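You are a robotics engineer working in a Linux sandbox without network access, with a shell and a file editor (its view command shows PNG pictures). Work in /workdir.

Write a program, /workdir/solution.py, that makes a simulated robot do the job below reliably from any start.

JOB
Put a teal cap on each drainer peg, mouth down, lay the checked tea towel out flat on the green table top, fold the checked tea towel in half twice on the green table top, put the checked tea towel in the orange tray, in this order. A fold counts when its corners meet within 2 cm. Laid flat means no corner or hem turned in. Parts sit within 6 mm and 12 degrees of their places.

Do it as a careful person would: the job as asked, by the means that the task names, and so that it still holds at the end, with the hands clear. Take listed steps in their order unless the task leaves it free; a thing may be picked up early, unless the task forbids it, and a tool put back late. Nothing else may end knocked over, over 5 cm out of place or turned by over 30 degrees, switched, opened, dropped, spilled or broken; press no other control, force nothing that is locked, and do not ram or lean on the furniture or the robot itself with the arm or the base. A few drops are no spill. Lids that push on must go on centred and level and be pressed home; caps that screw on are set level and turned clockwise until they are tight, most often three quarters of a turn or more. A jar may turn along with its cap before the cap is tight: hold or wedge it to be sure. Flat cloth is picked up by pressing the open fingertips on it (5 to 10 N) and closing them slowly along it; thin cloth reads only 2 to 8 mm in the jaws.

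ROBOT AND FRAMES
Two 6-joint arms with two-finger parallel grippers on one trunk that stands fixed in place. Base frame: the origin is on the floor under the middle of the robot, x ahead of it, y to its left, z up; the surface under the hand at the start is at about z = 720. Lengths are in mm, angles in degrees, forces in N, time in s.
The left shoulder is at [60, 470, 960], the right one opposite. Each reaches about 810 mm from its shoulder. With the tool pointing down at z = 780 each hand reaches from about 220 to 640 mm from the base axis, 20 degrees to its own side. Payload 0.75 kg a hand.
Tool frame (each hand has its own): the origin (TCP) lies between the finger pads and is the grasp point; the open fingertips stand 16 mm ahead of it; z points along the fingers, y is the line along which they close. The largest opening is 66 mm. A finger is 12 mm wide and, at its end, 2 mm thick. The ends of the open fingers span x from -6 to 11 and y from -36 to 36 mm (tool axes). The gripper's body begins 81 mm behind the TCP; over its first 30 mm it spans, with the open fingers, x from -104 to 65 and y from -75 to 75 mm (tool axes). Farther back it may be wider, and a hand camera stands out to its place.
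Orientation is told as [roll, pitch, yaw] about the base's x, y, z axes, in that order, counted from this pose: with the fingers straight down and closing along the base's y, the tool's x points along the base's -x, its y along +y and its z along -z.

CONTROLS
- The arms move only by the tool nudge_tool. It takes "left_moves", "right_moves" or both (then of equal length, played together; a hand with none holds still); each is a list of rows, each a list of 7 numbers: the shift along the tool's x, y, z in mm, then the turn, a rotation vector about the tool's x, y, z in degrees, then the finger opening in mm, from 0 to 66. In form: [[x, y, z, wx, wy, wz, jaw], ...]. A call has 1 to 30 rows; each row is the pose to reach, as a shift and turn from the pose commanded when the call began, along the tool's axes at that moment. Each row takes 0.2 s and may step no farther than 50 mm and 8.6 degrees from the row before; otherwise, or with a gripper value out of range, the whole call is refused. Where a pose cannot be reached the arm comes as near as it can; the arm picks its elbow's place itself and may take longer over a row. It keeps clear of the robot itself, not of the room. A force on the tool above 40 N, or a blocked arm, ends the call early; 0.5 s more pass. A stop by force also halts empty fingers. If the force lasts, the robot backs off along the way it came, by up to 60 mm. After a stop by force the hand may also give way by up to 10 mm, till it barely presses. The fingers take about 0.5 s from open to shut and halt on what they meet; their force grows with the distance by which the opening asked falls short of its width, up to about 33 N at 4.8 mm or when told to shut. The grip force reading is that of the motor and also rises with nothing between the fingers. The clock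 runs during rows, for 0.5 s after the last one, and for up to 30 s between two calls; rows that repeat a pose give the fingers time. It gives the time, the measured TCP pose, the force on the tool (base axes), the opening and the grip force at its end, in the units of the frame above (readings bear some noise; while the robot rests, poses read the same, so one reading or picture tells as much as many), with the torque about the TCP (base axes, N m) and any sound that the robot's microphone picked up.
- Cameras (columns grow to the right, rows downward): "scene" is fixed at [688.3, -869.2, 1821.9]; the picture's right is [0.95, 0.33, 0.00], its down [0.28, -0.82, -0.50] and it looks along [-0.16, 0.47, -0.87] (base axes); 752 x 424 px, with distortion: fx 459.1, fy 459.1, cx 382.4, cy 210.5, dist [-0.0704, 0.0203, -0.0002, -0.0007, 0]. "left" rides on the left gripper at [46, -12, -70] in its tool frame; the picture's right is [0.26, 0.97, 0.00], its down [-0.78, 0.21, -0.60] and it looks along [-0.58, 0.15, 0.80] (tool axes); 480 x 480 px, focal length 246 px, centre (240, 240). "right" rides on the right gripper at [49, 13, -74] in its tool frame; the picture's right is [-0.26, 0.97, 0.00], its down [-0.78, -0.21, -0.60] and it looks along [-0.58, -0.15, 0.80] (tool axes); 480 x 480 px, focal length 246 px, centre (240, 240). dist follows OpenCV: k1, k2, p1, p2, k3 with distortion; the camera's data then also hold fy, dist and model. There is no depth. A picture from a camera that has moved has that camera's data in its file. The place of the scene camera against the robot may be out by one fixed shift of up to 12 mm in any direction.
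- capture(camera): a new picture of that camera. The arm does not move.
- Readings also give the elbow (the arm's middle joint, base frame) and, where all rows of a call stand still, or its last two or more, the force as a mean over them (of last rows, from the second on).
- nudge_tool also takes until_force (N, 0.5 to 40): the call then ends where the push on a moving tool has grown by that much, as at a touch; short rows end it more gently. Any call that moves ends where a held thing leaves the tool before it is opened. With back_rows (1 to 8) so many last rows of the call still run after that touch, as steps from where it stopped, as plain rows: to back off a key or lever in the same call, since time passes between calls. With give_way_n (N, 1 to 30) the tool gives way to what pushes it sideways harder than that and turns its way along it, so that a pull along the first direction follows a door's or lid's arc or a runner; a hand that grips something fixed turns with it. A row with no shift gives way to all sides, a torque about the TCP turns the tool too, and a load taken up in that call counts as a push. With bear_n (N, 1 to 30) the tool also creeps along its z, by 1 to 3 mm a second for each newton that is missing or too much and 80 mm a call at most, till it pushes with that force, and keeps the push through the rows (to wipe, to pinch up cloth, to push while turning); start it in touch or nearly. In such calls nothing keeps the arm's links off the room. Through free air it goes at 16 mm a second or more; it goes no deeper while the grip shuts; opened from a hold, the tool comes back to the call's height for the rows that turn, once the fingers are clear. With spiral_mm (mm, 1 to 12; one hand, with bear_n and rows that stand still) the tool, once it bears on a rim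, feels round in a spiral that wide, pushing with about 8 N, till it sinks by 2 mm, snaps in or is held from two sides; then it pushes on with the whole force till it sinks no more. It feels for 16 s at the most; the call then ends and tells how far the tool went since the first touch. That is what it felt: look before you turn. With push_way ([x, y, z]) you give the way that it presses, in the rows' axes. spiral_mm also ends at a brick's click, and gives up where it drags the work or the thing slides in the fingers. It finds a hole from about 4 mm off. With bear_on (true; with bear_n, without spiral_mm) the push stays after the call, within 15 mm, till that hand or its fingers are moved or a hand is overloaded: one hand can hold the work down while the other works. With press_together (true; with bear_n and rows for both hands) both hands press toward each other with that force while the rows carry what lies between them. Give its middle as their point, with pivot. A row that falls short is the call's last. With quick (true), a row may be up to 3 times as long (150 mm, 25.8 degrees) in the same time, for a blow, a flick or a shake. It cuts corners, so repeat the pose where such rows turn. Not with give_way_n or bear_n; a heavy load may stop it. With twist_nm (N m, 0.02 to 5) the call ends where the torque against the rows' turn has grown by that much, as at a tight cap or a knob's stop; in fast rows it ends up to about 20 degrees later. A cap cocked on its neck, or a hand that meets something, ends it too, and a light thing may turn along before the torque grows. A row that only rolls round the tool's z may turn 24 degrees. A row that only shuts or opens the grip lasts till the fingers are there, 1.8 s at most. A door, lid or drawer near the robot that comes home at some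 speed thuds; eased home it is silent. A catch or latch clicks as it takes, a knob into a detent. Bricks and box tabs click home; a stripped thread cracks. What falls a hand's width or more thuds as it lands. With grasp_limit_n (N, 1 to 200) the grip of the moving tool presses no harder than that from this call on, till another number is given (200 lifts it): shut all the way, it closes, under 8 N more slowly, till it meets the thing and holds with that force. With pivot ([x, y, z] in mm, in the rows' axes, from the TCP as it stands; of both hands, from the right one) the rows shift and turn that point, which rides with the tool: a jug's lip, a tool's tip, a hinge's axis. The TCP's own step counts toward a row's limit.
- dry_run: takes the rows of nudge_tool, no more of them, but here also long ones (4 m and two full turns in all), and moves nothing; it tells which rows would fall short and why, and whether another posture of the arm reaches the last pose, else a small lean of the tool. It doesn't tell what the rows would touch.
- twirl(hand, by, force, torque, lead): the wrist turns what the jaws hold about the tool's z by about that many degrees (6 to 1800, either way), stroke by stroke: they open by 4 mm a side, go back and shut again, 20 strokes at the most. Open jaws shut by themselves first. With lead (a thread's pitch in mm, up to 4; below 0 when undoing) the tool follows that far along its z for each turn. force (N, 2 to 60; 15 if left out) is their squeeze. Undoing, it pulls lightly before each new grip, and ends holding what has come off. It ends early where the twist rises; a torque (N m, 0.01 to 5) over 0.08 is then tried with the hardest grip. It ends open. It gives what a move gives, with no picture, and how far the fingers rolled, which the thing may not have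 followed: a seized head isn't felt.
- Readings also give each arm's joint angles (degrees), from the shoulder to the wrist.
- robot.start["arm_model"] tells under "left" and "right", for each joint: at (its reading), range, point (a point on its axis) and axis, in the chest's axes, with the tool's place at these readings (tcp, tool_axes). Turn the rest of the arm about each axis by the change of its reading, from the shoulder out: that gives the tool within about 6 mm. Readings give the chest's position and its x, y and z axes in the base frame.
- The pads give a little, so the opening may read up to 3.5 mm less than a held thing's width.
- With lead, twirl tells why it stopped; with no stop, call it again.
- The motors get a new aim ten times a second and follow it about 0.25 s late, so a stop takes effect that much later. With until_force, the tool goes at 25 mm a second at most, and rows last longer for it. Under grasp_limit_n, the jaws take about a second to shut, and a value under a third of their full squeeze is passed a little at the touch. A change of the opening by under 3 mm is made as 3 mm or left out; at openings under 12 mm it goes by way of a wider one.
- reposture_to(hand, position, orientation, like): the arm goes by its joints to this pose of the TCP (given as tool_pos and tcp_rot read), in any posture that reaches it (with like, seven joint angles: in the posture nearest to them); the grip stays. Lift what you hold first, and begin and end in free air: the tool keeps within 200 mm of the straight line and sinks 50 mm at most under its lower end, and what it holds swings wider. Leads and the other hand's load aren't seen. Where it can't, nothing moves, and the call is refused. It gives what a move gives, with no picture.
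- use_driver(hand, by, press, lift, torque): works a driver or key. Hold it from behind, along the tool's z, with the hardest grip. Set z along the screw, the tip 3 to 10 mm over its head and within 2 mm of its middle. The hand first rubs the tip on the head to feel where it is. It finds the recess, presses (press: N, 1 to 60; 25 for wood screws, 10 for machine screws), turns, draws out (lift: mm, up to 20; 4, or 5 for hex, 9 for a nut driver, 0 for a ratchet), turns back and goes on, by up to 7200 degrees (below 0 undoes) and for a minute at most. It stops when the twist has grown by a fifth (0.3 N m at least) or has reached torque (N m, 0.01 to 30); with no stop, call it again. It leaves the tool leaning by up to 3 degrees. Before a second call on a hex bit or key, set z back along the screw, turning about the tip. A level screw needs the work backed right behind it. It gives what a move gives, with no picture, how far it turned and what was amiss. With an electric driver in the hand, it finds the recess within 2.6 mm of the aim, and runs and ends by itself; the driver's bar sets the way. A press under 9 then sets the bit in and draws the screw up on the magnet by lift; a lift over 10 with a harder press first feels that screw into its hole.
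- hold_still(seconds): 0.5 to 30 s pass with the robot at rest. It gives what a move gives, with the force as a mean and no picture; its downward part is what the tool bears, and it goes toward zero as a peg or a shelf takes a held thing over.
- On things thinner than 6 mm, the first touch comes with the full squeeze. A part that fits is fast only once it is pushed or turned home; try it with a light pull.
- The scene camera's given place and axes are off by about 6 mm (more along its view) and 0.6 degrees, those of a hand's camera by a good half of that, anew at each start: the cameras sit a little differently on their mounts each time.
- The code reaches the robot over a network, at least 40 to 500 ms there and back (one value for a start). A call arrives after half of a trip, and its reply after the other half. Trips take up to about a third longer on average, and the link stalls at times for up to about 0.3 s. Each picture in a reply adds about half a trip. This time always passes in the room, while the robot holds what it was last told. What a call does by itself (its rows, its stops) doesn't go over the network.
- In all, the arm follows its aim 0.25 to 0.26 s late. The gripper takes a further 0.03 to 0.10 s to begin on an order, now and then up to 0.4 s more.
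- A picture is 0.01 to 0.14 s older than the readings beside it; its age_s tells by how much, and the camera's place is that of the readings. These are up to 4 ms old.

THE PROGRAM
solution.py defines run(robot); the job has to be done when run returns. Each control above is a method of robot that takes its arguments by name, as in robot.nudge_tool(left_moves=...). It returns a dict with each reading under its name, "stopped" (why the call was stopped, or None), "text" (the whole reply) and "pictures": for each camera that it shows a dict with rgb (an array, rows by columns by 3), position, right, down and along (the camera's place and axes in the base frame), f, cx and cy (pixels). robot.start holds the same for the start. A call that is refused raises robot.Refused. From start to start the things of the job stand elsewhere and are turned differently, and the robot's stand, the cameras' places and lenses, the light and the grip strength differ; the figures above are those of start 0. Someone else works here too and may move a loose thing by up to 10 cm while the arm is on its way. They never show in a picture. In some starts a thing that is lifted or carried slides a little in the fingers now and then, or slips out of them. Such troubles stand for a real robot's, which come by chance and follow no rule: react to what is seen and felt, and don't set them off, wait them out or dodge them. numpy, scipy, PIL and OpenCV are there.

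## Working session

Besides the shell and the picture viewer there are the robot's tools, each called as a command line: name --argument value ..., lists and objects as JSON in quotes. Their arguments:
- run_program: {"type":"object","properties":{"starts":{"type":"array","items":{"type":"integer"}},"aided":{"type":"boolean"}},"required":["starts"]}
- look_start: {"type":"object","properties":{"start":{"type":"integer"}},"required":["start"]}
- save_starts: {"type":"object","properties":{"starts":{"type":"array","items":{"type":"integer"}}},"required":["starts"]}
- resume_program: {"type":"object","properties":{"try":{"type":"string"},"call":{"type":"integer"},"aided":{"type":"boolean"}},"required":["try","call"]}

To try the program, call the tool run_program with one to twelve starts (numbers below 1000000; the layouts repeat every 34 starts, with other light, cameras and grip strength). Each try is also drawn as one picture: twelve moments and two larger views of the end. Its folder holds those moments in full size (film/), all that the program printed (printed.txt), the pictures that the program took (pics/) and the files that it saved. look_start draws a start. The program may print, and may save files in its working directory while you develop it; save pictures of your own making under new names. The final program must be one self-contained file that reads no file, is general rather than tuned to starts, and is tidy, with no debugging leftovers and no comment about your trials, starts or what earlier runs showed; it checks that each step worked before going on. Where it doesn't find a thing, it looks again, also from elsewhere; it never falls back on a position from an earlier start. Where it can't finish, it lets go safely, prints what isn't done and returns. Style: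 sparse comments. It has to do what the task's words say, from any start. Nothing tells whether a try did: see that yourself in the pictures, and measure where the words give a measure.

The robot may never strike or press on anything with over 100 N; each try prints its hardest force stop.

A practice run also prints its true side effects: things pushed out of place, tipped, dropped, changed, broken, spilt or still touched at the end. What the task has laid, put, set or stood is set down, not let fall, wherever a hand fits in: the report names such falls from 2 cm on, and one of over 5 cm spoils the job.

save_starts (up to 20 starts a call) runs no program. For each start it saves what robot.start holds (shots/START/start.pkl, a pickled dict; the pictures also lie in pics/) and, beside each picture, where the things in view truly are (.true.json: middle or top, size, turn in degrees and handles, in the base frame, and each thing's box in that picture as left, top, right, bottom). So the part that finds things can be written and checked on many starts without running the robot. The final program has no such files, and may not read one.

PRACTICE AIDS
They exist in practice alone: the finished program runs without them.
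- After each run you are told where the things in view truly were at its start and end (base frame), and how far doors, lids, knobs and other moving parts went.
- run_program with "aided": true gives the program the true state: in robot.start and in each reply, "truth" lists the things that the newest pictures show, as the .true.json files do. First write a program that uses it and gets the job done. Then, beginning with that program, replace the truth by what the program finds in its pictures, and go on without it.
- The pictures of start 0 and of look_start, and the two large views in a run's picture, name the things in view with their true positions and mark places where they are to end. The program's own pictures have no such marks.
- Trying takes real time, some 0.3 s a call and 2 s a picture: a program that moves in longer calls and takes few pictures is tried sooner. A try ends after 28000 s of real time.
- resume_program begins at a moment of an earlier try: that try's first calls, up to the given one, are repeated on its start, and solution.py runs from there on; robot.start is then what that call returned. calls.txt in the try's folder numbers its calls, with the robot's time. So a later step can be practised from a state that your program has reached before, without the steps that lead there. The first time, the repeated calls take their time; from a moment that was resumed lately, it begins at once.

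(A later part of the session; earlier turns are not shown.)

```bash
cd /workdir && cat b.sh build.sh show.sh && wc -l dev/*.py && cat dev/core.py
```

```text
#!/bin/bash
cd /workdir; ./build.sh core.py caps.py cloth.py main.py dbg.py dbg2.py "$@" && python3 -c "
import ast;ast.parse(open('/workdir/solution.py').read())" && python3 -m pyflakes solution.py 2>/dev/null | grep -v "redefinition\|imported but" | head
#!/bin/bash
cd /workdir/dev; cat "$@" > ../solution.py; python3 -m py_compile ../solution.py; date
#!/bin/bash
# show.sh RUN cols scale [glob]
cd /workdir; date; for d in runs/$1_start*; do echo == $d; cut -c1-560 $d/log.txt | sed 's/\.0\b//g; s/ F \[[^]]*\]//; s/, /,/g'; done; python3 dev/mont.py v/m.png $2 $3 runs/$1_start*/${4:-p0*}.jpg
    33 dev/base0.py
    49 dev/calib2.py
    63 dev/calib_study.py
   229 dev/caps.py
   246 dev/cloth.py
    27 dev/col.py
   711 dev/core.py
     5 dev/crop.py
    80 dev/dbg.py
    36 dev/dbg2.py
    33 dev/e1.py
    38 dev/e10.py
    38 dev/e11.py
    47 dev/e12.py
    46 dev/e13.py
    16 dev/e2.py
    29 dev/e3.py
    26 dev/e4.py
    52 dev/e5.py
    58 dev/e6.py
    59 dev/e7.py
    35 dev/e8.py
    83 dev/e9.py
    30 dev/fake.py
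    17 dev/fing.py
    55 dev/fing2.py
    30 dev/fric.py
    17 dev/fric2.py
   155 dev/lab2.py
    31 dev/ld.py
    14 dev/main.py
    13 dev/mont.py
    17 dev/traces.py
  2418 total
"""Caps onto the drainer pegs, then the tea towel: laid flat, folded twice, put in the tray."""
import itertools

import cv2
import numpy as np
from scipy.ndimage import binary_fill_holes, distance_transform_edt, map_coordinates
from scipy.optimize import least_squares, minimize
from scipy.spatial.transform import Rotation

SIDES = ('left', 'right')
UP = np.array([0., 0., 1.])
TABLE_Z = 720.
TABLE_SIZE = (580., 1180.)
BOARD_Z = 728.
BOARD_SIZE = (170., 300.)
TRAY_Z, TRAY_RIM = 724., 750.
TRAY_SIZE = (300., 230.)
TIP = np.array([3.7, 0., 16.])
DEADBAND = np.array([.27, .35, .42, .15, .1, .25])
STIFFNESS = np.array([60., 265., 227., 15., 37., 15.])


class Trouble(Exception):
    pass


# ---------------------------------------------------------------- geometry

def norm(v):
    return np.linalg.norm(v, axis=-1)


def unit(v):
    v = np.asarray(v, float)
    return v / np.maximum(norm(v), 1e-9)[..., None]


def heading(deg):
    return np.array([np.cos(np.radians(deg)), np.sin(np.radians(deg))])


def bearing(v):
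    return np.degrees(np.arctan2(v[1], v[0]))


def wrap(deg, period=360):
    return (deg + period / 2) % period - period / 2


def across(v):
    return np.stack([-v[..., 1], v[..., 0]], -1)


def at_height(xy, z):
    xy = np.asarray(xy, float)[..., :2]
    return np.concatenate([xy, np.broadcast_to(z, xy.shape[:-1])[..., None]], -1)


def turn(rotvec):
    return cv2.Rodrigues(np.radians(np.asarray(rotvec, float)))[0]


def rotvec(R):
    return Rotation.from_matrix(R).as_rotvec(degrees=True)


def frame(p=(0, 0, 0), R=np.eye(3)):
    T = np.eye(4)
    T[:3, :3], T[:3, 3] = R, p
    return T


def nudged(x):
    return frame(x[:3], turn(x[3:6]))


def apply(T, points):
    return np.asarray(points, float) @ T[:3, :3].T + T[:3, 3]


def shifted(T, by):
    return frame(T[:3, 3] + by, T[:3, :3])


def pose(p, yaw=0., lean=0., roll=0.):
    """Fingertip pose: the camera faces along yaw, and the fingers lean that way from the vertical."""
    return frame(p, turn([0, 0, yaw]) @ turn([0, -lean, 0]) @ turn([roll, 0, 0]) @ np.diag([-1., 1., -1.]))


def blend(A, B, t):
    R = turn(t * rotvec(B[:3, :3] @ A[:3, :3].T)) @ A[:3, :3]
    return frame(A[:3, 3] + t * (B[:3, 3] - A[:3, 3]), R)


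def rectangle(place, size):
    u = heading(place[2])
    signs = np.array([[-1, -1], [1, -1], [1, 1], [-1, 1]])
    return place[:2] + (signs * size / 2) @ np.array([u, across(u)])


def depth_inside(points, corners):
    """How far points lie within a convex, counter-clockwise polygon (below 0: outside)."""
    inward = across(unit(np.roll(corners, -1, 0) - corners))
    return ((np.asarray(points)[..., None, :2] - corners) * inward).sum(-1).min(-1)


def sample(image, uv, outside=0.):
    return map_coordinates(image, [uv[..., 1], uv[..., 0]], order=1, cval=outside)


def disc(radius):
    return cv2.getStructuringElement(cv2.MORPH_ELLIPSE, (2 * radius + 1,) * 2)


def morph(mask, op, radius):
    return cv2.morphologyEx(mask.astype(np.uint8), op, disc(radius)) > 0


def blobs(mask, least):
    count, labels, stats, _ = cv2.connectedComponentsWithStats(mask.astype(np.uint8), connectivity=4)
    order = sorted(range(1, count), key=lambda i: -stats[i, 4])
    return [labels == i for i in order if stats[i, 4] >= least]


def pixels(mask):
    return np.argwhere(mask)[:, ::-1].astype(float)


# ---------------------------------------------------------------- arms

class Arm:
    """Joint model of one arm, with the offsets that lie between its readings and the truth."""
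    JOINTS = [0, 1, 3, 4, 5, 6]

    def __init__(self, side, start):
        model = start['arm_model'][side]
        chest = np.array(start['chest position'])
        self.side = side
        self.rest = np.array(model['at'])[self.JOINTS]
        self.limits = np.array(model['range'])[self.JOINTS]
        self.axes = unit(np.array(model['axis'])[self.JOINTS])
        self.points = np.array(model['point'])[self.JOINTS] + chest
        self.tool = frame(model['tcp'] + chest, Rotation.from_matrix(np.array(model['tool_axes']).T).as_matrix())
        self.shoulder = self.points[1]
        self.error = np.zeros(15)
        self.mount_error = np.zeros(6)
        self.mount = None
        self.jaw = 66.
        self.q = self.rest
        self.read(start)
        self.aim = self.q.copy()
        self.goal = self.tip()

    def chain(self, q):
        T, axes, points = np.eye(4), [], []
        for axis, point, angle in zip(self.axes, self.points, q - self.rest):
            axes.append(T[:3, :3] @ axis)
            points.append(apply(T, point))
            R = turn(axis * angle)
            T = T @ frame(point - R @ point, R)
        return T @ self.tool, np.array(axes), np.array(points)

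    def true_tool(self, q, error=None):
        error = self.error if error is None else error
        offsets = error[:6].copy()
        if error[12:].any():
            T, _, points = self.chain(q)
            outward = unit((points[4] - self.shoulder)[:2])
            offsets[[1, 2, 4]] += error[12:] * ((T[:2, 3] - points[[1, 2, 4], :2]) @ outward) / 300
        R = turn(error[9:12])
        return frame(self.shoulder - R @ self.shoulder + error[6:9], R) @ self.chain(q + offsets)[0]

    def tip(self, q=None):
        return self.true_tool(self.q if q is None else q) @ frame(TIP)

    def bulk(self):
        """Convex lumps that together cover the arm."""
        tool, points = self.true_tool(self.q), self.chain(self.q)[2]
        spine = np.r_[points[[1, 2, 4]], [apply(tool, [0, 0, -130])]]
        cube = np.array(list(itertools.product((-1, 1), repeat=3)))
        lumps = [bead + 42 * cube for a, b in zip(spine, spine[1:]) for bead in np.linspace(a, b, 5)]
        lumps.append(apply(tool, cube * [90, 78, 45] + [-20, 0, -120]))
        return lumps + [apply(tool, finger_points(FINGER_HULL, sign, self.width)) for sign in (-1, 1)]

    def solve(self, goal, q, as_read=False):
        """Joint readings, found from q on, that bring the fingertips to the goal; None if there are none."""
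        for _ in range(40):
            tool, axes, points = self.chain(q if as_read else q + self.error[:6])
            T = tool if as_read else self.tip(q)
            miss = np.r_[goal[:3, 3] - T[:3, 3], 200 * np.radians(rotvec(goal[:3, :3] @ T[:3, :3].T))]
            if norm(miss) < .05:
                inside = (q > self.limits[:, 0] + 2) & (q < self.limits[:, 1] - 2)
                return q if as_read or (inside.all() and q[2] > 10) else None
            J = np.r_[np.cross(axes, T[:3, 3] - points).T, 200 * axes.T]
            step = np.degrees(np.linalg.solve(J.T @ J + 4 * np.eye(6), J.T @ miss))
            q = q + step * min(1, 20 / np.abs(step).max())
        return None

    def eased(self, T, axis=None):
        """Leans the fingers away from the shoulder, about the axis if one is given, as far as the reach asks."""
        about = np.cross(unit(at_height(T[:3, 3] - self.shoulder, 0)), UP)
        if axis is not None:
            about = axis * np.sign(axis @ about)
        for tilt in range(41):
            R = turn(about * tilt) @ T[:3, :3]
            if norm(T[:3, 3] - 216 * R[:, 2] - self.shoulder) < 570:
                break
        return frame(T[:3, 3], R)

    def read(self, reply):
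        name = self.side + '_'
        angles = np.array(reply[name + 'joint angles'])[self.JOINTS]
        T = self.chain(angles)[0]
        T[:3, 3] = reply[name + 'tool_pos']
        fine = self.solve(T, angles, as_read=True)
        self.q = angles if fine is None or np.abs(fine - angles).max() > .3 else fine
        self.width = reply[name + 'width']
        self.force = np.array(reply.get(name + 'mean force', reply[name + 'ft_force']))

    def joint_path(self, poses):
        q, path = self.q, []
        for T in poses:
            q = self.solve(T, q)
            if q is None:
                raise Trouble('the %s hand cannot reach %s' % (self.side, T[:3, 3].round()))
            path.append(q)

    def aims(self, path):
        """Commands that lead each joint by what its friction holds it back."""
        lead, last, aims = np.clip(self.aim - self.q, -DEADBAND, DEADBAND), self.q, []
        for q in path:
            moving = np.abs(q - last) > .04
            lead = np.where(moving, np.sign(q - last) * DEADBAND, lead)
            last = np.where(moving, q, last)
            aims.append(q + lead)
        return aims
< truncated lines 311-490 >
..., np.eye(3), self.dist).reshape(flat.shape)
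        return at_height(flat, 1.) @ self.T[:3, :3].T

    def ground(self, uv, z=TABLE_Z):
        rays = self.rays(uv)
        return (self.T[:3, 3] + rays * ((z - self.T[2, 3]) / np.minimum(rays[..., 2:], -1e-3)))[..., :2]

    def sees(self, points):
        ahead = (np.asarray(points) - self.T[:3, 3]) @ self.T[:3, 2] > 10
        return ahead & (sample(self.hidden.astype(np.float32), self.project(points), 1.) < .01)

    def normals(self, points, ways, T=None):
        uv = self.project(points, T)
        return uv, across(unit(self.project(points + ways, T) - uv))

    def mask_fingers(self):
        T = self.arm.mount @ nudged(self.arm.mount_error)
        mask = np.zeros(self.hidden.shape, np.uint8)
        for sign in (-1, 1):
            uv = self.project(finger_points(FINGER_HULL, sign, self.width), T)
            cv2.fillConvexPoly(mask, cv2.convexHull(np.clip(uv, -9000, 9000).astype(np.int32)), 1)
        mask[int(.86 * len(mask)):] = 1
        self.hidden = morph(mask, cv2.MORPH_DILATE, 2)

    def mask_arm(self, arm):
        mask = np.zeros(self.hidden.shape, np.uint8)
        for lump in arm.bulk():
            ahead = (lump - self.T[:3, 3]) @ self.T[:3, 2] > 15
            if ahead.sum() > 2:
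                uv = np.clip(self.project(lump[ahead]), -9000, 9000)
                cv2.fillConvexPoly(mask, cv2.convexHull(uv.astype(np.int32)), 1)
        self.hidden = self.hidden | morph(mask, cv2.MORPH_DILATE, 2)


class Plan:
    """A level grid onto which pictures are projected."""

    def __init__(self, corners, margin, step):
        self.low, self.step = np.min(corners, 0)[:2] - margin, step
        axes = map(np.arange, self.low, np.max(corners, 0)[:2] + margin, (step, step))
        self.points = np.stack(np.meshgrid(*axes), -1)

    def of(self, view, image, z):
        points = at_height(self.points, z)
        uv = view.project(points).astype(np.float32)
        return cv2.remap(image.astype(np.float32), uv, None, cv2.INTER_LINEAR), view.sees(points)

    def at(self, image, xy):
        return sample(image, (xy - self.low) / self.step)

    def vote(self, views, verdict, z):
        """The verdict (1, -1, or 0 for none) on each point, led by the view that shows it sharpest."""
        votes = 0.
        for view in views:
            value, seen = self.of(view, verdict(view), z)
            rays = at_height(self.points, z) - view.T[:3, 3]
            votes = votes + seen * value * (view.f[0] * rays[..., 2] / norm(rays) ** 2) ** 6
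        return np.sign(votes) * (np.abs(votes) > 1e-6)

    def fit(self, verdicts, size):
        """Centre and angle of the rectangle of that size whose verdicts add up to most."""
        verdicts = verdicts.astype(np.float32)
        middle, steps = np.median(self.points[verdicts > 0], 0), np.arange(-420, 420, 3.)

        def best_at(angle):
            u = heading(angle)
            grid = middle + steps[None, :, None] * u + steps[:, None, None] * across(u)
            sums = cv2.boxFilter(self.at(verdicts, grid), -1, tuple(int(s / 6) * 2 + 1 for s in size), normalize=False)
            return sums.max(), *grid.reshape(-1, 2)[sums.argmax()], angle

        rough = max(map(best_at, range(-90, 90, 4)))[3]
        return np.array(max(map(best_at, rough + np.arange(-3, 3.1, .5)))[1:])


def steepest(image, uv, normals, reach):
    """Where the image rises most along each normal, and by how much."""
    steps = np.arange(-reach - .75, reach + .76, .25)
    values = sample(image, uv[:, None] + steps[:, None] * normals[:, None], np.nan)
    rise = np.nan_to_num(values[:, 6:] - values[:, :-6], nan=-1e3)
    best = rise.argmax(1)
    inner = (best > 0) & (best < rise.shape[1] - 1) & np.isfinite(values).all(1)
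    return uv + steps[best + 3][:, None] * normals, np.where(inner, rise.max(1), 0.)


# ---------------------------------------------------------------- calibration

class Rig:
    """Finds the table, the draining board and the true poses of arms and cameras from the edges they show."""
    ARM_SPREAD = [.7, .7, .7, 3, 2, 3, 4, 4, 4, .4, .4, .4, .3, .3, .3]
    MOUNT_SPREAD = [5, 5, 5, .35, .35, .35]
    SCENE_SPREAD = [10, 10, 14, .6, .6, .6, 1.]

    def __init__(self, robot, hands):
        self.robot, self.hands = robot, hands
        self.table, self.board, self.tray = np.zeros((3, 3))
        self.scene_error = np.zeros(7)
        self.views, self.finger_edges = [], {}

    def look(self, name):
        picture = self.robot.capture(camera=name)['pictures'][name]
        arm = self.hands.arms.get(name)
        view = View(name, picture, arm)
        if arm:
            view.mount = np.linalg.inv(arm.chain(view.q)[0]) @ view.given
            if arm.mount is None:
                arm.mount = view.mount
        self.place(view)
        for other in self.hands.arms.values():
            if other is not arm and self.finger_edges:
                view.mask_arm(other)
        return view

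    def place(self, view):
        view.T, view.f = self.camera(view, self.packed())
        if view.arm:
            view.mask_fingers()

    def packed(self):
        arms = [np.r_[self.hands[s].error, self.hands[s].mount_error] for s in SIDES]
        return np.r_[arms[0], arms[1], self.scene_error, self.table, self.board]

    def unpack(self, x):
        for side, part in zip(SIDES, (x[:21], x[21:42])):
            self.hands[side].error, self.hands[side].mount_error = part[:15], part[15:]
        self.scene_error, self.table, self.board = x[42:49], x[49:52], x[52:55]

    def camera(self, view, x):
        if not view.arm:
            return view.given @ nudged(x[42:48]), view.given_f * (1 + x[48] / 100)
        part = x[21 * SIDES.index(view.name):]
        return view.arm.true_tool(view.q, part[:15]) @ view.mount @ nudged(part[15:21]), view.given_f

    @staticmethod
    def lines(x):
        """Ends of the table's and the board's edges; seen from above, the green lies on their left."""
        table = at_height(rectangle(x[49:52], TABLE_SIZE), TABLE_Z)
        board = at_height(rectangle(x[52:55], BOARD_SIZE)[::-1], BOARD_Z)
        return np.r_[table, board], np.r_[np.roll(table, -1, 0), np.roll(board, -1, 0)]

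    def outline(self):
        return rectangle(self.table, TABLE_SIZE)

    def guess_table(self, view):
        felt = blobs(morph(view.green, cv2.MORPH_OPEN, 2), 400)
        if not felt:
            return False
        low, high = np.percentile(view.ground(pixels(np.any(felt, 0))), [.1, 99.9], axis=0)
        self.table = np.array([high[0] - TABLE_SIZE[0] / 2, (low[1] + high[1]) / 2, 0.])
        return abs(high[1] - low[1] - TABLE_SIZE[1]) < 90

    def guess_board(self, view):
        wood = pixels((view.wood | view.teal) & ~view.hidden)
        wood = wood[depth_inside(view.ground(wood), self.outline()) > 20].astype(int)
        mask = np.zeros(view.wood.shape, bool)
        mask[wood[:, 1], wood[:, 0]] = True
        for blob in blobs(morph(mask, cv2.MORPH_OPEN, 3), 800):
            centre, size, angle = cv2.minAreaRect(view.ground(pixels(blob), BOARD_Z).astype(np.float32))
            if np.abs(np.sort(size) - BOARD_SIZE).max() < 45:
                self.board = np.r_[centre, wrap(angle + (0 if size[0] < size[1] else 90), 180)]
                return True
        return False

    def survey(self):
        hands = self.hands
        table = board = False
        for right in ([330, -400, 1020], [300, -560, 1000], [420, -250, 1020], [230, -330, 1050]):
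            hands.follow({'left': [pose([330, 260, 980], 0, -15)], 'right': [pose(right, 0, -20)]}, 40)
            scene, above = self.look('scene'), self.look('right')
            table = table or self.guess_table(scene)
            board = table and (self.guess_board(scene) or self.guess_board(above))
            if board:
                break
        else:
            raise Trouble('the table and the draining board are not in sight')
        self.views = [scene, above, self.look('left')]
        t, b = at_height(self.table, TABLE_Z), at_height(self.board, TABLE_Z)
        for left, right in ((pose(t + [-150, 400, 150], 50), pose(b + [20, -20, 150], 60)),
                            (pose(t + [-20, 300, 120], -35, 25), pose(b + [-30, 0, 90], 0)),
                            (pose(t + [-160, 220, 140], -75, 5), pose(b + [30, 0, 150], -60)),
                            (pose(t + [-110, 400, 170], -150, -10), pose(b + [50, 230, 130], 55, 25)),
                            (pose(t + [-140, 440, 110], -20, 0), pose(b + [130, 120, 180], 150, -10))):
            hands.follow({'left': [left], 'right': [right]}, 40)
            self.views += [self.look(side) for side in SIDES]
        self.calibrate()
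        self.locate_tray(self.views)

    def locate_tray(self, views):
        plan = Plan(self.outline(), 0, 2.)
        orange = plan.vote(views, lambda view: view.orange * 1. - view.green, TRAY_RIM)
        orange[depth_inside(plan.points, self.outline()) < 20] = 0
        if (orange > 0).sum() * plan.step ** 2 < .3 * np.prod(TRAY_SIZE):
            raise Trouble('the tray is not in sight')
        self.tray = plan.fit(orange, TRAY_SIZE)

    def fit_fingers(self, side):
        views = [v for v in self.views if v.name == side]
        arm, view = self.hands[side], views[0]
        light = np.sqrt(np.mean([np.minimum(v.bright, 140) for v in views], 0))
        points, ways = finger_outline(view.width)
        _, normals = view.normals(points, ways, arm.mount)
        shifts = np.array(list(itertools.product(np.arange(-15, 15.1, 1.5), repeat=3)))
        uv = view.project(points - (shifts @ arm.mount[:3, :3].T)[:, None], arm.mount)
        score = np.clip(sample(light, uv + 2.5 * normals) - sample(light, uv - 2.5 * normals), -2, 2).mean(1)
        arm.mount_error = np.r_[shifts[score.argmax()], 0, 0, 0]
        uv, normals = view.normals(points, ways, arm.mount @ nudged(arm.mount_error))
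        self.finger_edges[side] = view, points, steepest(light ** 2, uv, normals, 4)[0], normals

    def match_roughly(self, view, gate):
        """Pairs the wooden rims of the green with the nearest edge of the model that faces the same way."""
        soft = cv2.GaussianBlur(view.green.astype(np.float32), (0, 0), 2)
        uv = pixels(view.green & ~morph(view.green, cv2.MORPH_ERODE, 1) & ~view.hidden)[::3]
        outward = -unit(np.stack([sample(cv2.Sobel(soft, -1, *d), uv) for d in ((1, 0), (0, 1))], -1))
        wood, green = view.wood.astype(np.float32), view.green.astype(np.float32)
        keep = np.max([sample(wood, uv + d * outward) for d in (2, 3, 5)], 0) > .5
        keep &= sample(green, uv - 5 * outward) > .5
        uv, outward = uv[keep], outward[keep]
        line, share, points, ways = self.edge_samples(view, 4)
        if not len(uv) or not len(line):
            return line[:0], share[:0], uv[:0], uv[:0]
        model, normals = view.normals(points, ways)
        gaps = norm(uv[:, None] - model) + 1e4 * (outward @ normals.T < .9)
        nearest, keep = gaps.argmin(1), gaps.min(1) < gate
        nearest = nearest[keep]
        return line[nearest], share[nearest], uv[keep], normals[nearest]

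    def edge_samples(self, view, spacing):
        starts, ends = self.lines(self.packed())
        counts = (norm(ends - starts) / spacing).astype(int)
        line = np.repeat(np.arange(8), counts)
        share = np.concatenate([np.linspace(.01, .99, n) for n in counts])
        points = starts[line] + share[:, None] * (ends - starts)[line]
        keep = (points - view.T[:3, 3]) @ view.T[:3, 2] > 30
        keep &= np.abs(view.project(points) - view.centre).max(1) < 1.3 * view.centre.max()
        return line[keep], share[keep], points[keep], unit(ends - starts)[line[keep]]

    def match_finely(self, view, reach):
        line, share, points, ways = self.edge_samples(view, 3)
        uv, normals = view.normals(points, ways)
        apart = np.diff(np.floor(np.cumsum(np.r_[0, norm(np.diff(uv, axis=0))]) / 6), prepend=-1) > 0
        found, rise = steepest(view.smooth[..., 0], uv, normals, reach)
        wood, green = view.wood.astype(np.float32), view.green.astype(np.float32)
        keep = apart & (rise > 4) & view.sees(points)
        keep &= np.max([sample(wood, found + d * normals) for d in (1.5, 2.5)], 0) > .5
        keep &= np.max([sample(green, found - d * normals) for d in (4, 8, 12)], 0) > .5
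        return line[keep], share[keep], found[keep], normals[keep]

    def edge_misses(self, view, match, x):
        line, share, uv, normals = match
        starts, ends = self.lines(x)
        points = starts[line] + share[:, None] * (ends - starts)[line]
        return ((view.project(points, *self.camera(view, x)) - uv) * normals).sum(1)

    def adjust(self, matches, tolerance, rounds=2):
        spread = np.r_[(self.ARM_SPREAD + self.MOUNT_SPREAD) * 2, self.SCENE_SPREAD, 1e4, 1e4, 1., 1e4, 1e4, 1e3]
        x = self.packed()

        def finger_misses(side, x):
            view, points, uv, normals = self.finger_edges[side]
            T = view.arm.mount @ nudged(x[21 * SIDES.index(side) + 15:])
            return 2 * ((view.project(points, T) - uv) * normals).sum(1)

        terms = [(lambda x, v=v, m=m: self.edge_misses(v, m, x), v.name, tolerance, .4 / max(tolerance, 1))
                 for v, m in zip(self.views, matches) if len(m[0])]
        terms += [(lambda x, s=s: finger_misses(s, x), s, 2., 1.) for s in self.finger_edges]
        columns = {'left': range(21), 'right': range(21, 42), 'scene': range(42, 49)}
        for _ in range(rounds):
            H, g = np.diag(spread ** -2.), x / spread ** 2
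            for misses, name, scale, weight in terms:
                r = misses(x)
                J = np.zeros((len(r), len(x)))
                for i in [*columns[name], *range(49, 55)]:
                    J[:, i] = (misses(x + .01 * np.eye(len(x))[i]) - r) / .01
                w = weight ** 2 / (1 + (r / scale) ** 2)
                H, g = H + J.T @ (w[:, None] * J), g + J.T @ (w * r)
            x = x - np.linalg.solve(H, g)
        self.unpack(x)
        for view in self.views:
            self.place(view)

    def calibrate(self):
        """Fits everything to the views gathered so far; gives the usual miss of their edges in pixels."""
        for side in SIDES:
            if side not in self.finger_edges and any(v.name == side for v in self.views):
                self.fit_fingers(side)
        for view in self.views:
            self.place(view)
        for gate in (55, 40, 25, 12):
            self.adjust([self.match_roughly(v, gate) for v in self.views], gate / 4)
        for reach in (5, 3):
            matches = [self.match_finely(v, reach) for v in self.views]
            self.adjust(matches, 1.)
        for arm in self.hands.arms.values():
            arm.goal = arm.tip()
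        return [np.median(np.abs(self.edge_misses(v, m, self.packed()))) if len(m[0]) > 10 else np.inf
                for v, m in zip(self.views, matches)]
```

```bash
cd /workdir && cat dev/caps.py
```

```text
# ---------------------------------------------------------------- caps

CAP_RADIUS, CAP_HEIGHT = 14., 13.
PEG_TOP, PEG_RADIUS, PEG_PITCH = 764., 9., 49.5
SEAT_Z = PEG_TOP + 1.2 - CAP_HEIGHT / 2
DRAINER_SIZE, DRAINER_Z = (260., 60.), 740.
RIMS = np.array([[*13.5 * heading(a), z] for a in range(0, 360, 10) for z in (-6., 6.2)])
LEVEL, IN_HAND, ANYHOW = [20, 20, .01, .01, .01], [5, 1, .7, .01, .01], [20, 20, 20, 60, 60]


def cap_edges(view, T, reach):
    """Points on the outline of a cap at T that the view can see, and the teal edges near them."""
    ends = RIMS[cv2.convexHull(view.project(apply(T, RIMS)).astype(np.float32), returnPoints=False)[:, 0]]
    sides = np.roll(ends, -1, 0) - ends
    counts = np.maximum(norm(sides) // 2.3, 1).astype(int)
    points = np.concatenate([a + np.outer(np.arange(.5, n) / n, side) for a, side, n in zip(ends, sides, counts)])
    uv, inward = view.normals(apply(T, points), unit(np.repeat(sides, counts, 0)) @ T[:3, :3].T)
    scale = view.f[0] / norm(T[:3, 3] - view.T[:3, 3])
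    found, rise = steepest(view.cool, uv, inward, np.ceil(reach * scale))
    seen = view.sees(apply(T, points))
    return points[seen], found[seen], inward[seen] / scale, rise[seen] > .15


def fit_cap(views, T, spread):
    """The pose near T that fits a cap's outline in the views, and the share of the outline that they confirm."""
    guess, x = T, np.zeros(5)

    def posed(x):
        return guess @ nudged([*x * spread, 0])

    def misses(x):
        return np.concatenate([((view.project(apply(posed(x), points)) - found) * inward).sum(1)
                               for view, (points, found, inward, _) in zip(views, edges)])

    for reach in (6, 4, 2.5, 2):
        edges = [cap_edges(view, posed(x), reach) for view in views]
        clear = np.concatenate([e[3] for e in edges])
        if clear.sum() < 10:
            return guess, 0.
        for _ in range(3):
            r = misses(x)
            J = np.transpose([(misses(x + 1e-3 * d) - r) / 1e-3 for d in np.eye(5)])
            w = clear / (1 + (3 * r / reach) ** 2)
            x = x - np.linalg.solve(J.T @ (w[:, None] * J) + np.eye(5), J.T @ (w * r) + x)
    return posed(x), np.mean(clear / (1 + misses(x) ** 4))


def hollowness(view, T):
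    """How much darker than its border the middle of the cap's upper face looks."""
    def shade(radius):
        ring = apply(T, at_height(radius * heading(np.arange(0, 360, 15)).T, CAP_HEIGHT / 2))
        return sample(view.smooth[..., 1], view.project(ring))
    return 1 - np.percentile(shade(6), 30) / max(np.percentile(shade(12.5), 60), 1)


def teal_spots(view):
    return [pixels(blob).mean(0) for blob in blobs(morph(morph(view.teal, cv2.MORPH_CLOSE, 3), cv2.MORPH_OPEN, 1), 25)]


def peg_likeness(views, plan):
    """High where the views agree on a light disc, or a cap, at the height of the pegs' tops."""
    offsets = np.stack(np.meshgrid(*[np.arange(-12, 12.1, plan.step)] * 2), -1)
    ring = np.exp(-(norm(offsets) - PEG_RADIUS) ** 2 / 1.5)
    ring /= ring.sum()
    total, weight = 0., .3
    for view in views:
        shade, seen = plan.of(view, np.log(view.smooth.sum(2) + 10), PEG_TOP)
        slope = np.stack(np.gradient(shade, plan.step)[::-1], -1) / .03
        slope *= (seen / np.maximum(norm(slope), 1))[..., None]
        total = total - sum(cv2.filter2D(slope[..., k], -1, ring * unit(offsets)[..., k]) for k in (0, 1))
        weight = weight + cv2.filter2D(seen.astype(np.float32), -1, ring)
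    return total / weight


def peg_row(place):
    return place[..., None, :2] + PEG_PITCH * np.arange(-2, 3)[:, None] * heading(place[..., 2]).T[..., None, :]


def find_pegs(views, area):
    plan = Plan(area, 30, 1.)
    likeness = peg_likeness(views, plan)
    peaks = (likeness == cv2.dilate(likeness, disc(6))) & (likeness > .2)
    places = np.array([[*p, a] for p in plan.points[peaks] for a in np.arange(0, 180, .5)]).reshape(-1, 3)
    if not len(places):
        return None, 0.
    best = places[plan.at(likeness, peg_row(places)).sum(1).argmax()]
    best = minimize(lambda x: -plan.at(likeness, peg_row(best + x)).sum(), np.zeros(3), method='Powell').x + best
    return peg_row(best), plan.at(likeness, peg_row(best))


class Caps:
    LOOKOUTS = [([30, 0, 140], 0, -20), ([0, 110, 150], -50, -10), ([0, -110, 150], 50, -10),
                ([20, 0, 290], 0, -25), ([150, 0, 250], 0, -5), ([30, 250, 250], 0, -20)]

    def __init__(self, hands, rig):
        self.hands, self.rig, self.arm = hands, rig, hands['right']
        self.pegs = None

    def locate_pegs(self):
        views = [v for v in self.rig.views if v.name == 'right']
        for offset, yaw, lean in self.LOOKOUTS:
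            self.pegs, likeness = find_pegs(views, rectangle(self.rig.board, BOARD_SIZE))
            if np.min(likeness) > .25:
                return
            views.append(self.look_from(offset, yaw, lean))
        raise Trouble('the pegs are not in sight')

    def follow_pegs(self, view, free):
        """Shifts the row to where this view shows its free pegs; False if it does not show them."""
        plan = Plan(self.pegs, 25, .5)
        likeness = peg_likeness([view], plan)
        pegs = self.pegs[free]
        pegs = pegs[view.sees(at_height(pegs, PEG_TOP))]
        shifts = np.array(list(itertools.product(np.arange(-4, 4.1, .25), repeat=2)))
        score = plan.at(likeness, pegs + shifts[:, None]).sum(1) / max(len(pegs), 1)
        if score.max() > .2:
            self.pegs = self.pegs + .7 * shifts[score.argmax()]
        return score.max() > .2

    def look_from(self, offset, yaw, lean):
        self.hands.move('right', pose(at_height(self.rig.board, TABLE_Z) + offset, yaw, lean), 40, 66)
        return self.rig.look('right')

    def floor(self, xy):
        drainer = np.r_[self.pegs[2], bearing(self.pegs[4] - self.pegs[0])]
        for place, size, z in ((drainer, DRAINER_SIZE, DRAINER_Z), (self.rig.board, BOARD_SIZE, BOARD_Z),
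                               (self.rig.tray, TRAY_SIZE, TRAY_Z)):
            if depth_inside(xy, rectangle(place, size)) > 0:
                return z
        return TABLE_Z

    def caps_in(self, view):
        """The pegs that bear a cap in this view, and the middles of the caps that lie mouth down elsewhere."""
        capped, loose = set(), []
        for spot in teal_spots(view):
            def lying(z):
                T, share = fit_cap([view], frame(at_height(view.ground(spot, z + 5), z)), LEVEL)
                return T[:3, 3], share * (hollowness(view, T) < .2)

            seated, seated_share = lying(SEAT_Z)
            cap, share = lying(self.floor(view.ground(spot, BOARD_Z + CAP_HEIGHT)) + CAP_HEIGHT / 2)
            gaps = norm(self.pegs - seated[:2])
            if gaps.min() < 5.5 and seated_share > max(share, .65):
                capped.add(int(gaps.argmin()))
            elif share > .6:
                loose.append(cap)
        return capped, loose

    def take_stock(self):
        capped, loose = set(), []
        for lookout in self.LOOKOUTS:
            more, others = self.caps_in(self.look_from(*lookout))
            capped |= more
            loose += [c for c in others if all(norm(c - known) > 15 for known in loose)]
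            if len(capped) + len(loose) >= len(self.pegs):
                break
        return [i for i in range(len(self.pegs)) if i not in capped], loose

    def roomy_yaw(self, cap, others):
        """The way to close on a cap that keeps the open fingers farthest from everything else."""
        def room(yaw):
            fingers = cap[:2] + np.outer([-24, 24], heading(yaw + 90))
            clear = [norm(fingers - p[:2]).min() - CAP_RADIUS for p in [*others, *self.pegs] if norm(p[:2] - cap[:2]) > 15]
            step = max(self.floor(p + d) for p in fingers for d in rectangle(np.zeros(3), (12, 12))) > cap[2] - 5.5
            return min(*clear, 15) - 20 * step - abs(yaw) / 30
        return max(range(-90, 91, 10), key=room)

    def pick(self, cap, others):
        for _ in range(3):
            yaw = self.roomy_yaw(cap, others)
            self.hands.move('right', pose(cap + 52 * UP, yaw), 30, 46)
            others = self.caps_in(self.rig.look('right'))[1]
            if not others:
                return False
            before, cap = cap, min(others, key=lambda c: norm(c - cap))
            if norm(cap - before) < 8:
                break
        else:
            return False
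        self.hands.move('right', pose(cap + 13 * UP, yaw), 15, settle=1.2)
        seen = self.caps_in(self.rig.look('right'))[1]
        if any(norm(c - cap) < 4 for c in seen):
            self.hands.move('right', pose(cap - 3 * UP, yaw), 8, settle=1.2)
            self.hands.set_jaws({'right': 0}, grasp_limit_n=15)
            if self.holding():
                return True
        self.let_go()
        return False

    def holding(self):
        return 21 < self.arm.width < 31

    def let_go(self):
        self.hands.set_jaws({'right': 42}, 3)
        self.hands.rise(['right'], 45)

    def held(self, view):
        """The pose of the cap in the hand, in the fingertips' frame."""
        usual = frame([0, 0, -3], np.diag([-1., 1., -1.]))
        T, share = fit_cap([view], self.arm.tip() @ usual, IN_HAND)
        return np.linalg.inv(self.arm.tip()) @ T if share > .45 else usual

    def put(self, peg, free):
        lifted = self.arm.tip()
        lifted[2, 3] = PEG_TOP + 14
        self.hands.follow({'right': [lifted, pose([*self.pegs[peg] + [18, 0], PEG_TOP + 16])]}, 20)
        for gap in (16, .5):
            view = self.rig.look('right')
            if not self.holding():
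                break
            self.follow_pegs(view, free)
            goal = frame([*self.pegs[peg], SEAT_Z + gap]) @ np.linalg.inv(self.held(view))
            self.hands.move('right', goal, 8, settle=1. if gap > 1 else 0)
        self.let_go()

    def run(self):
        self.locate_pegs()
        for _ in range(8):
            free, loose = self.take_stock()
            if not free:
                return
            if not loose:
                raise Trouble('no loose cap is in sight')
            cap = min(loose, key=lambda c: norm(c[:2] - self.pegs[free[0]]))
            if self.pick(cap, loose):
                self.put(free[0], free)
        raise Trouble('the caps do not stay on the pegs')
```

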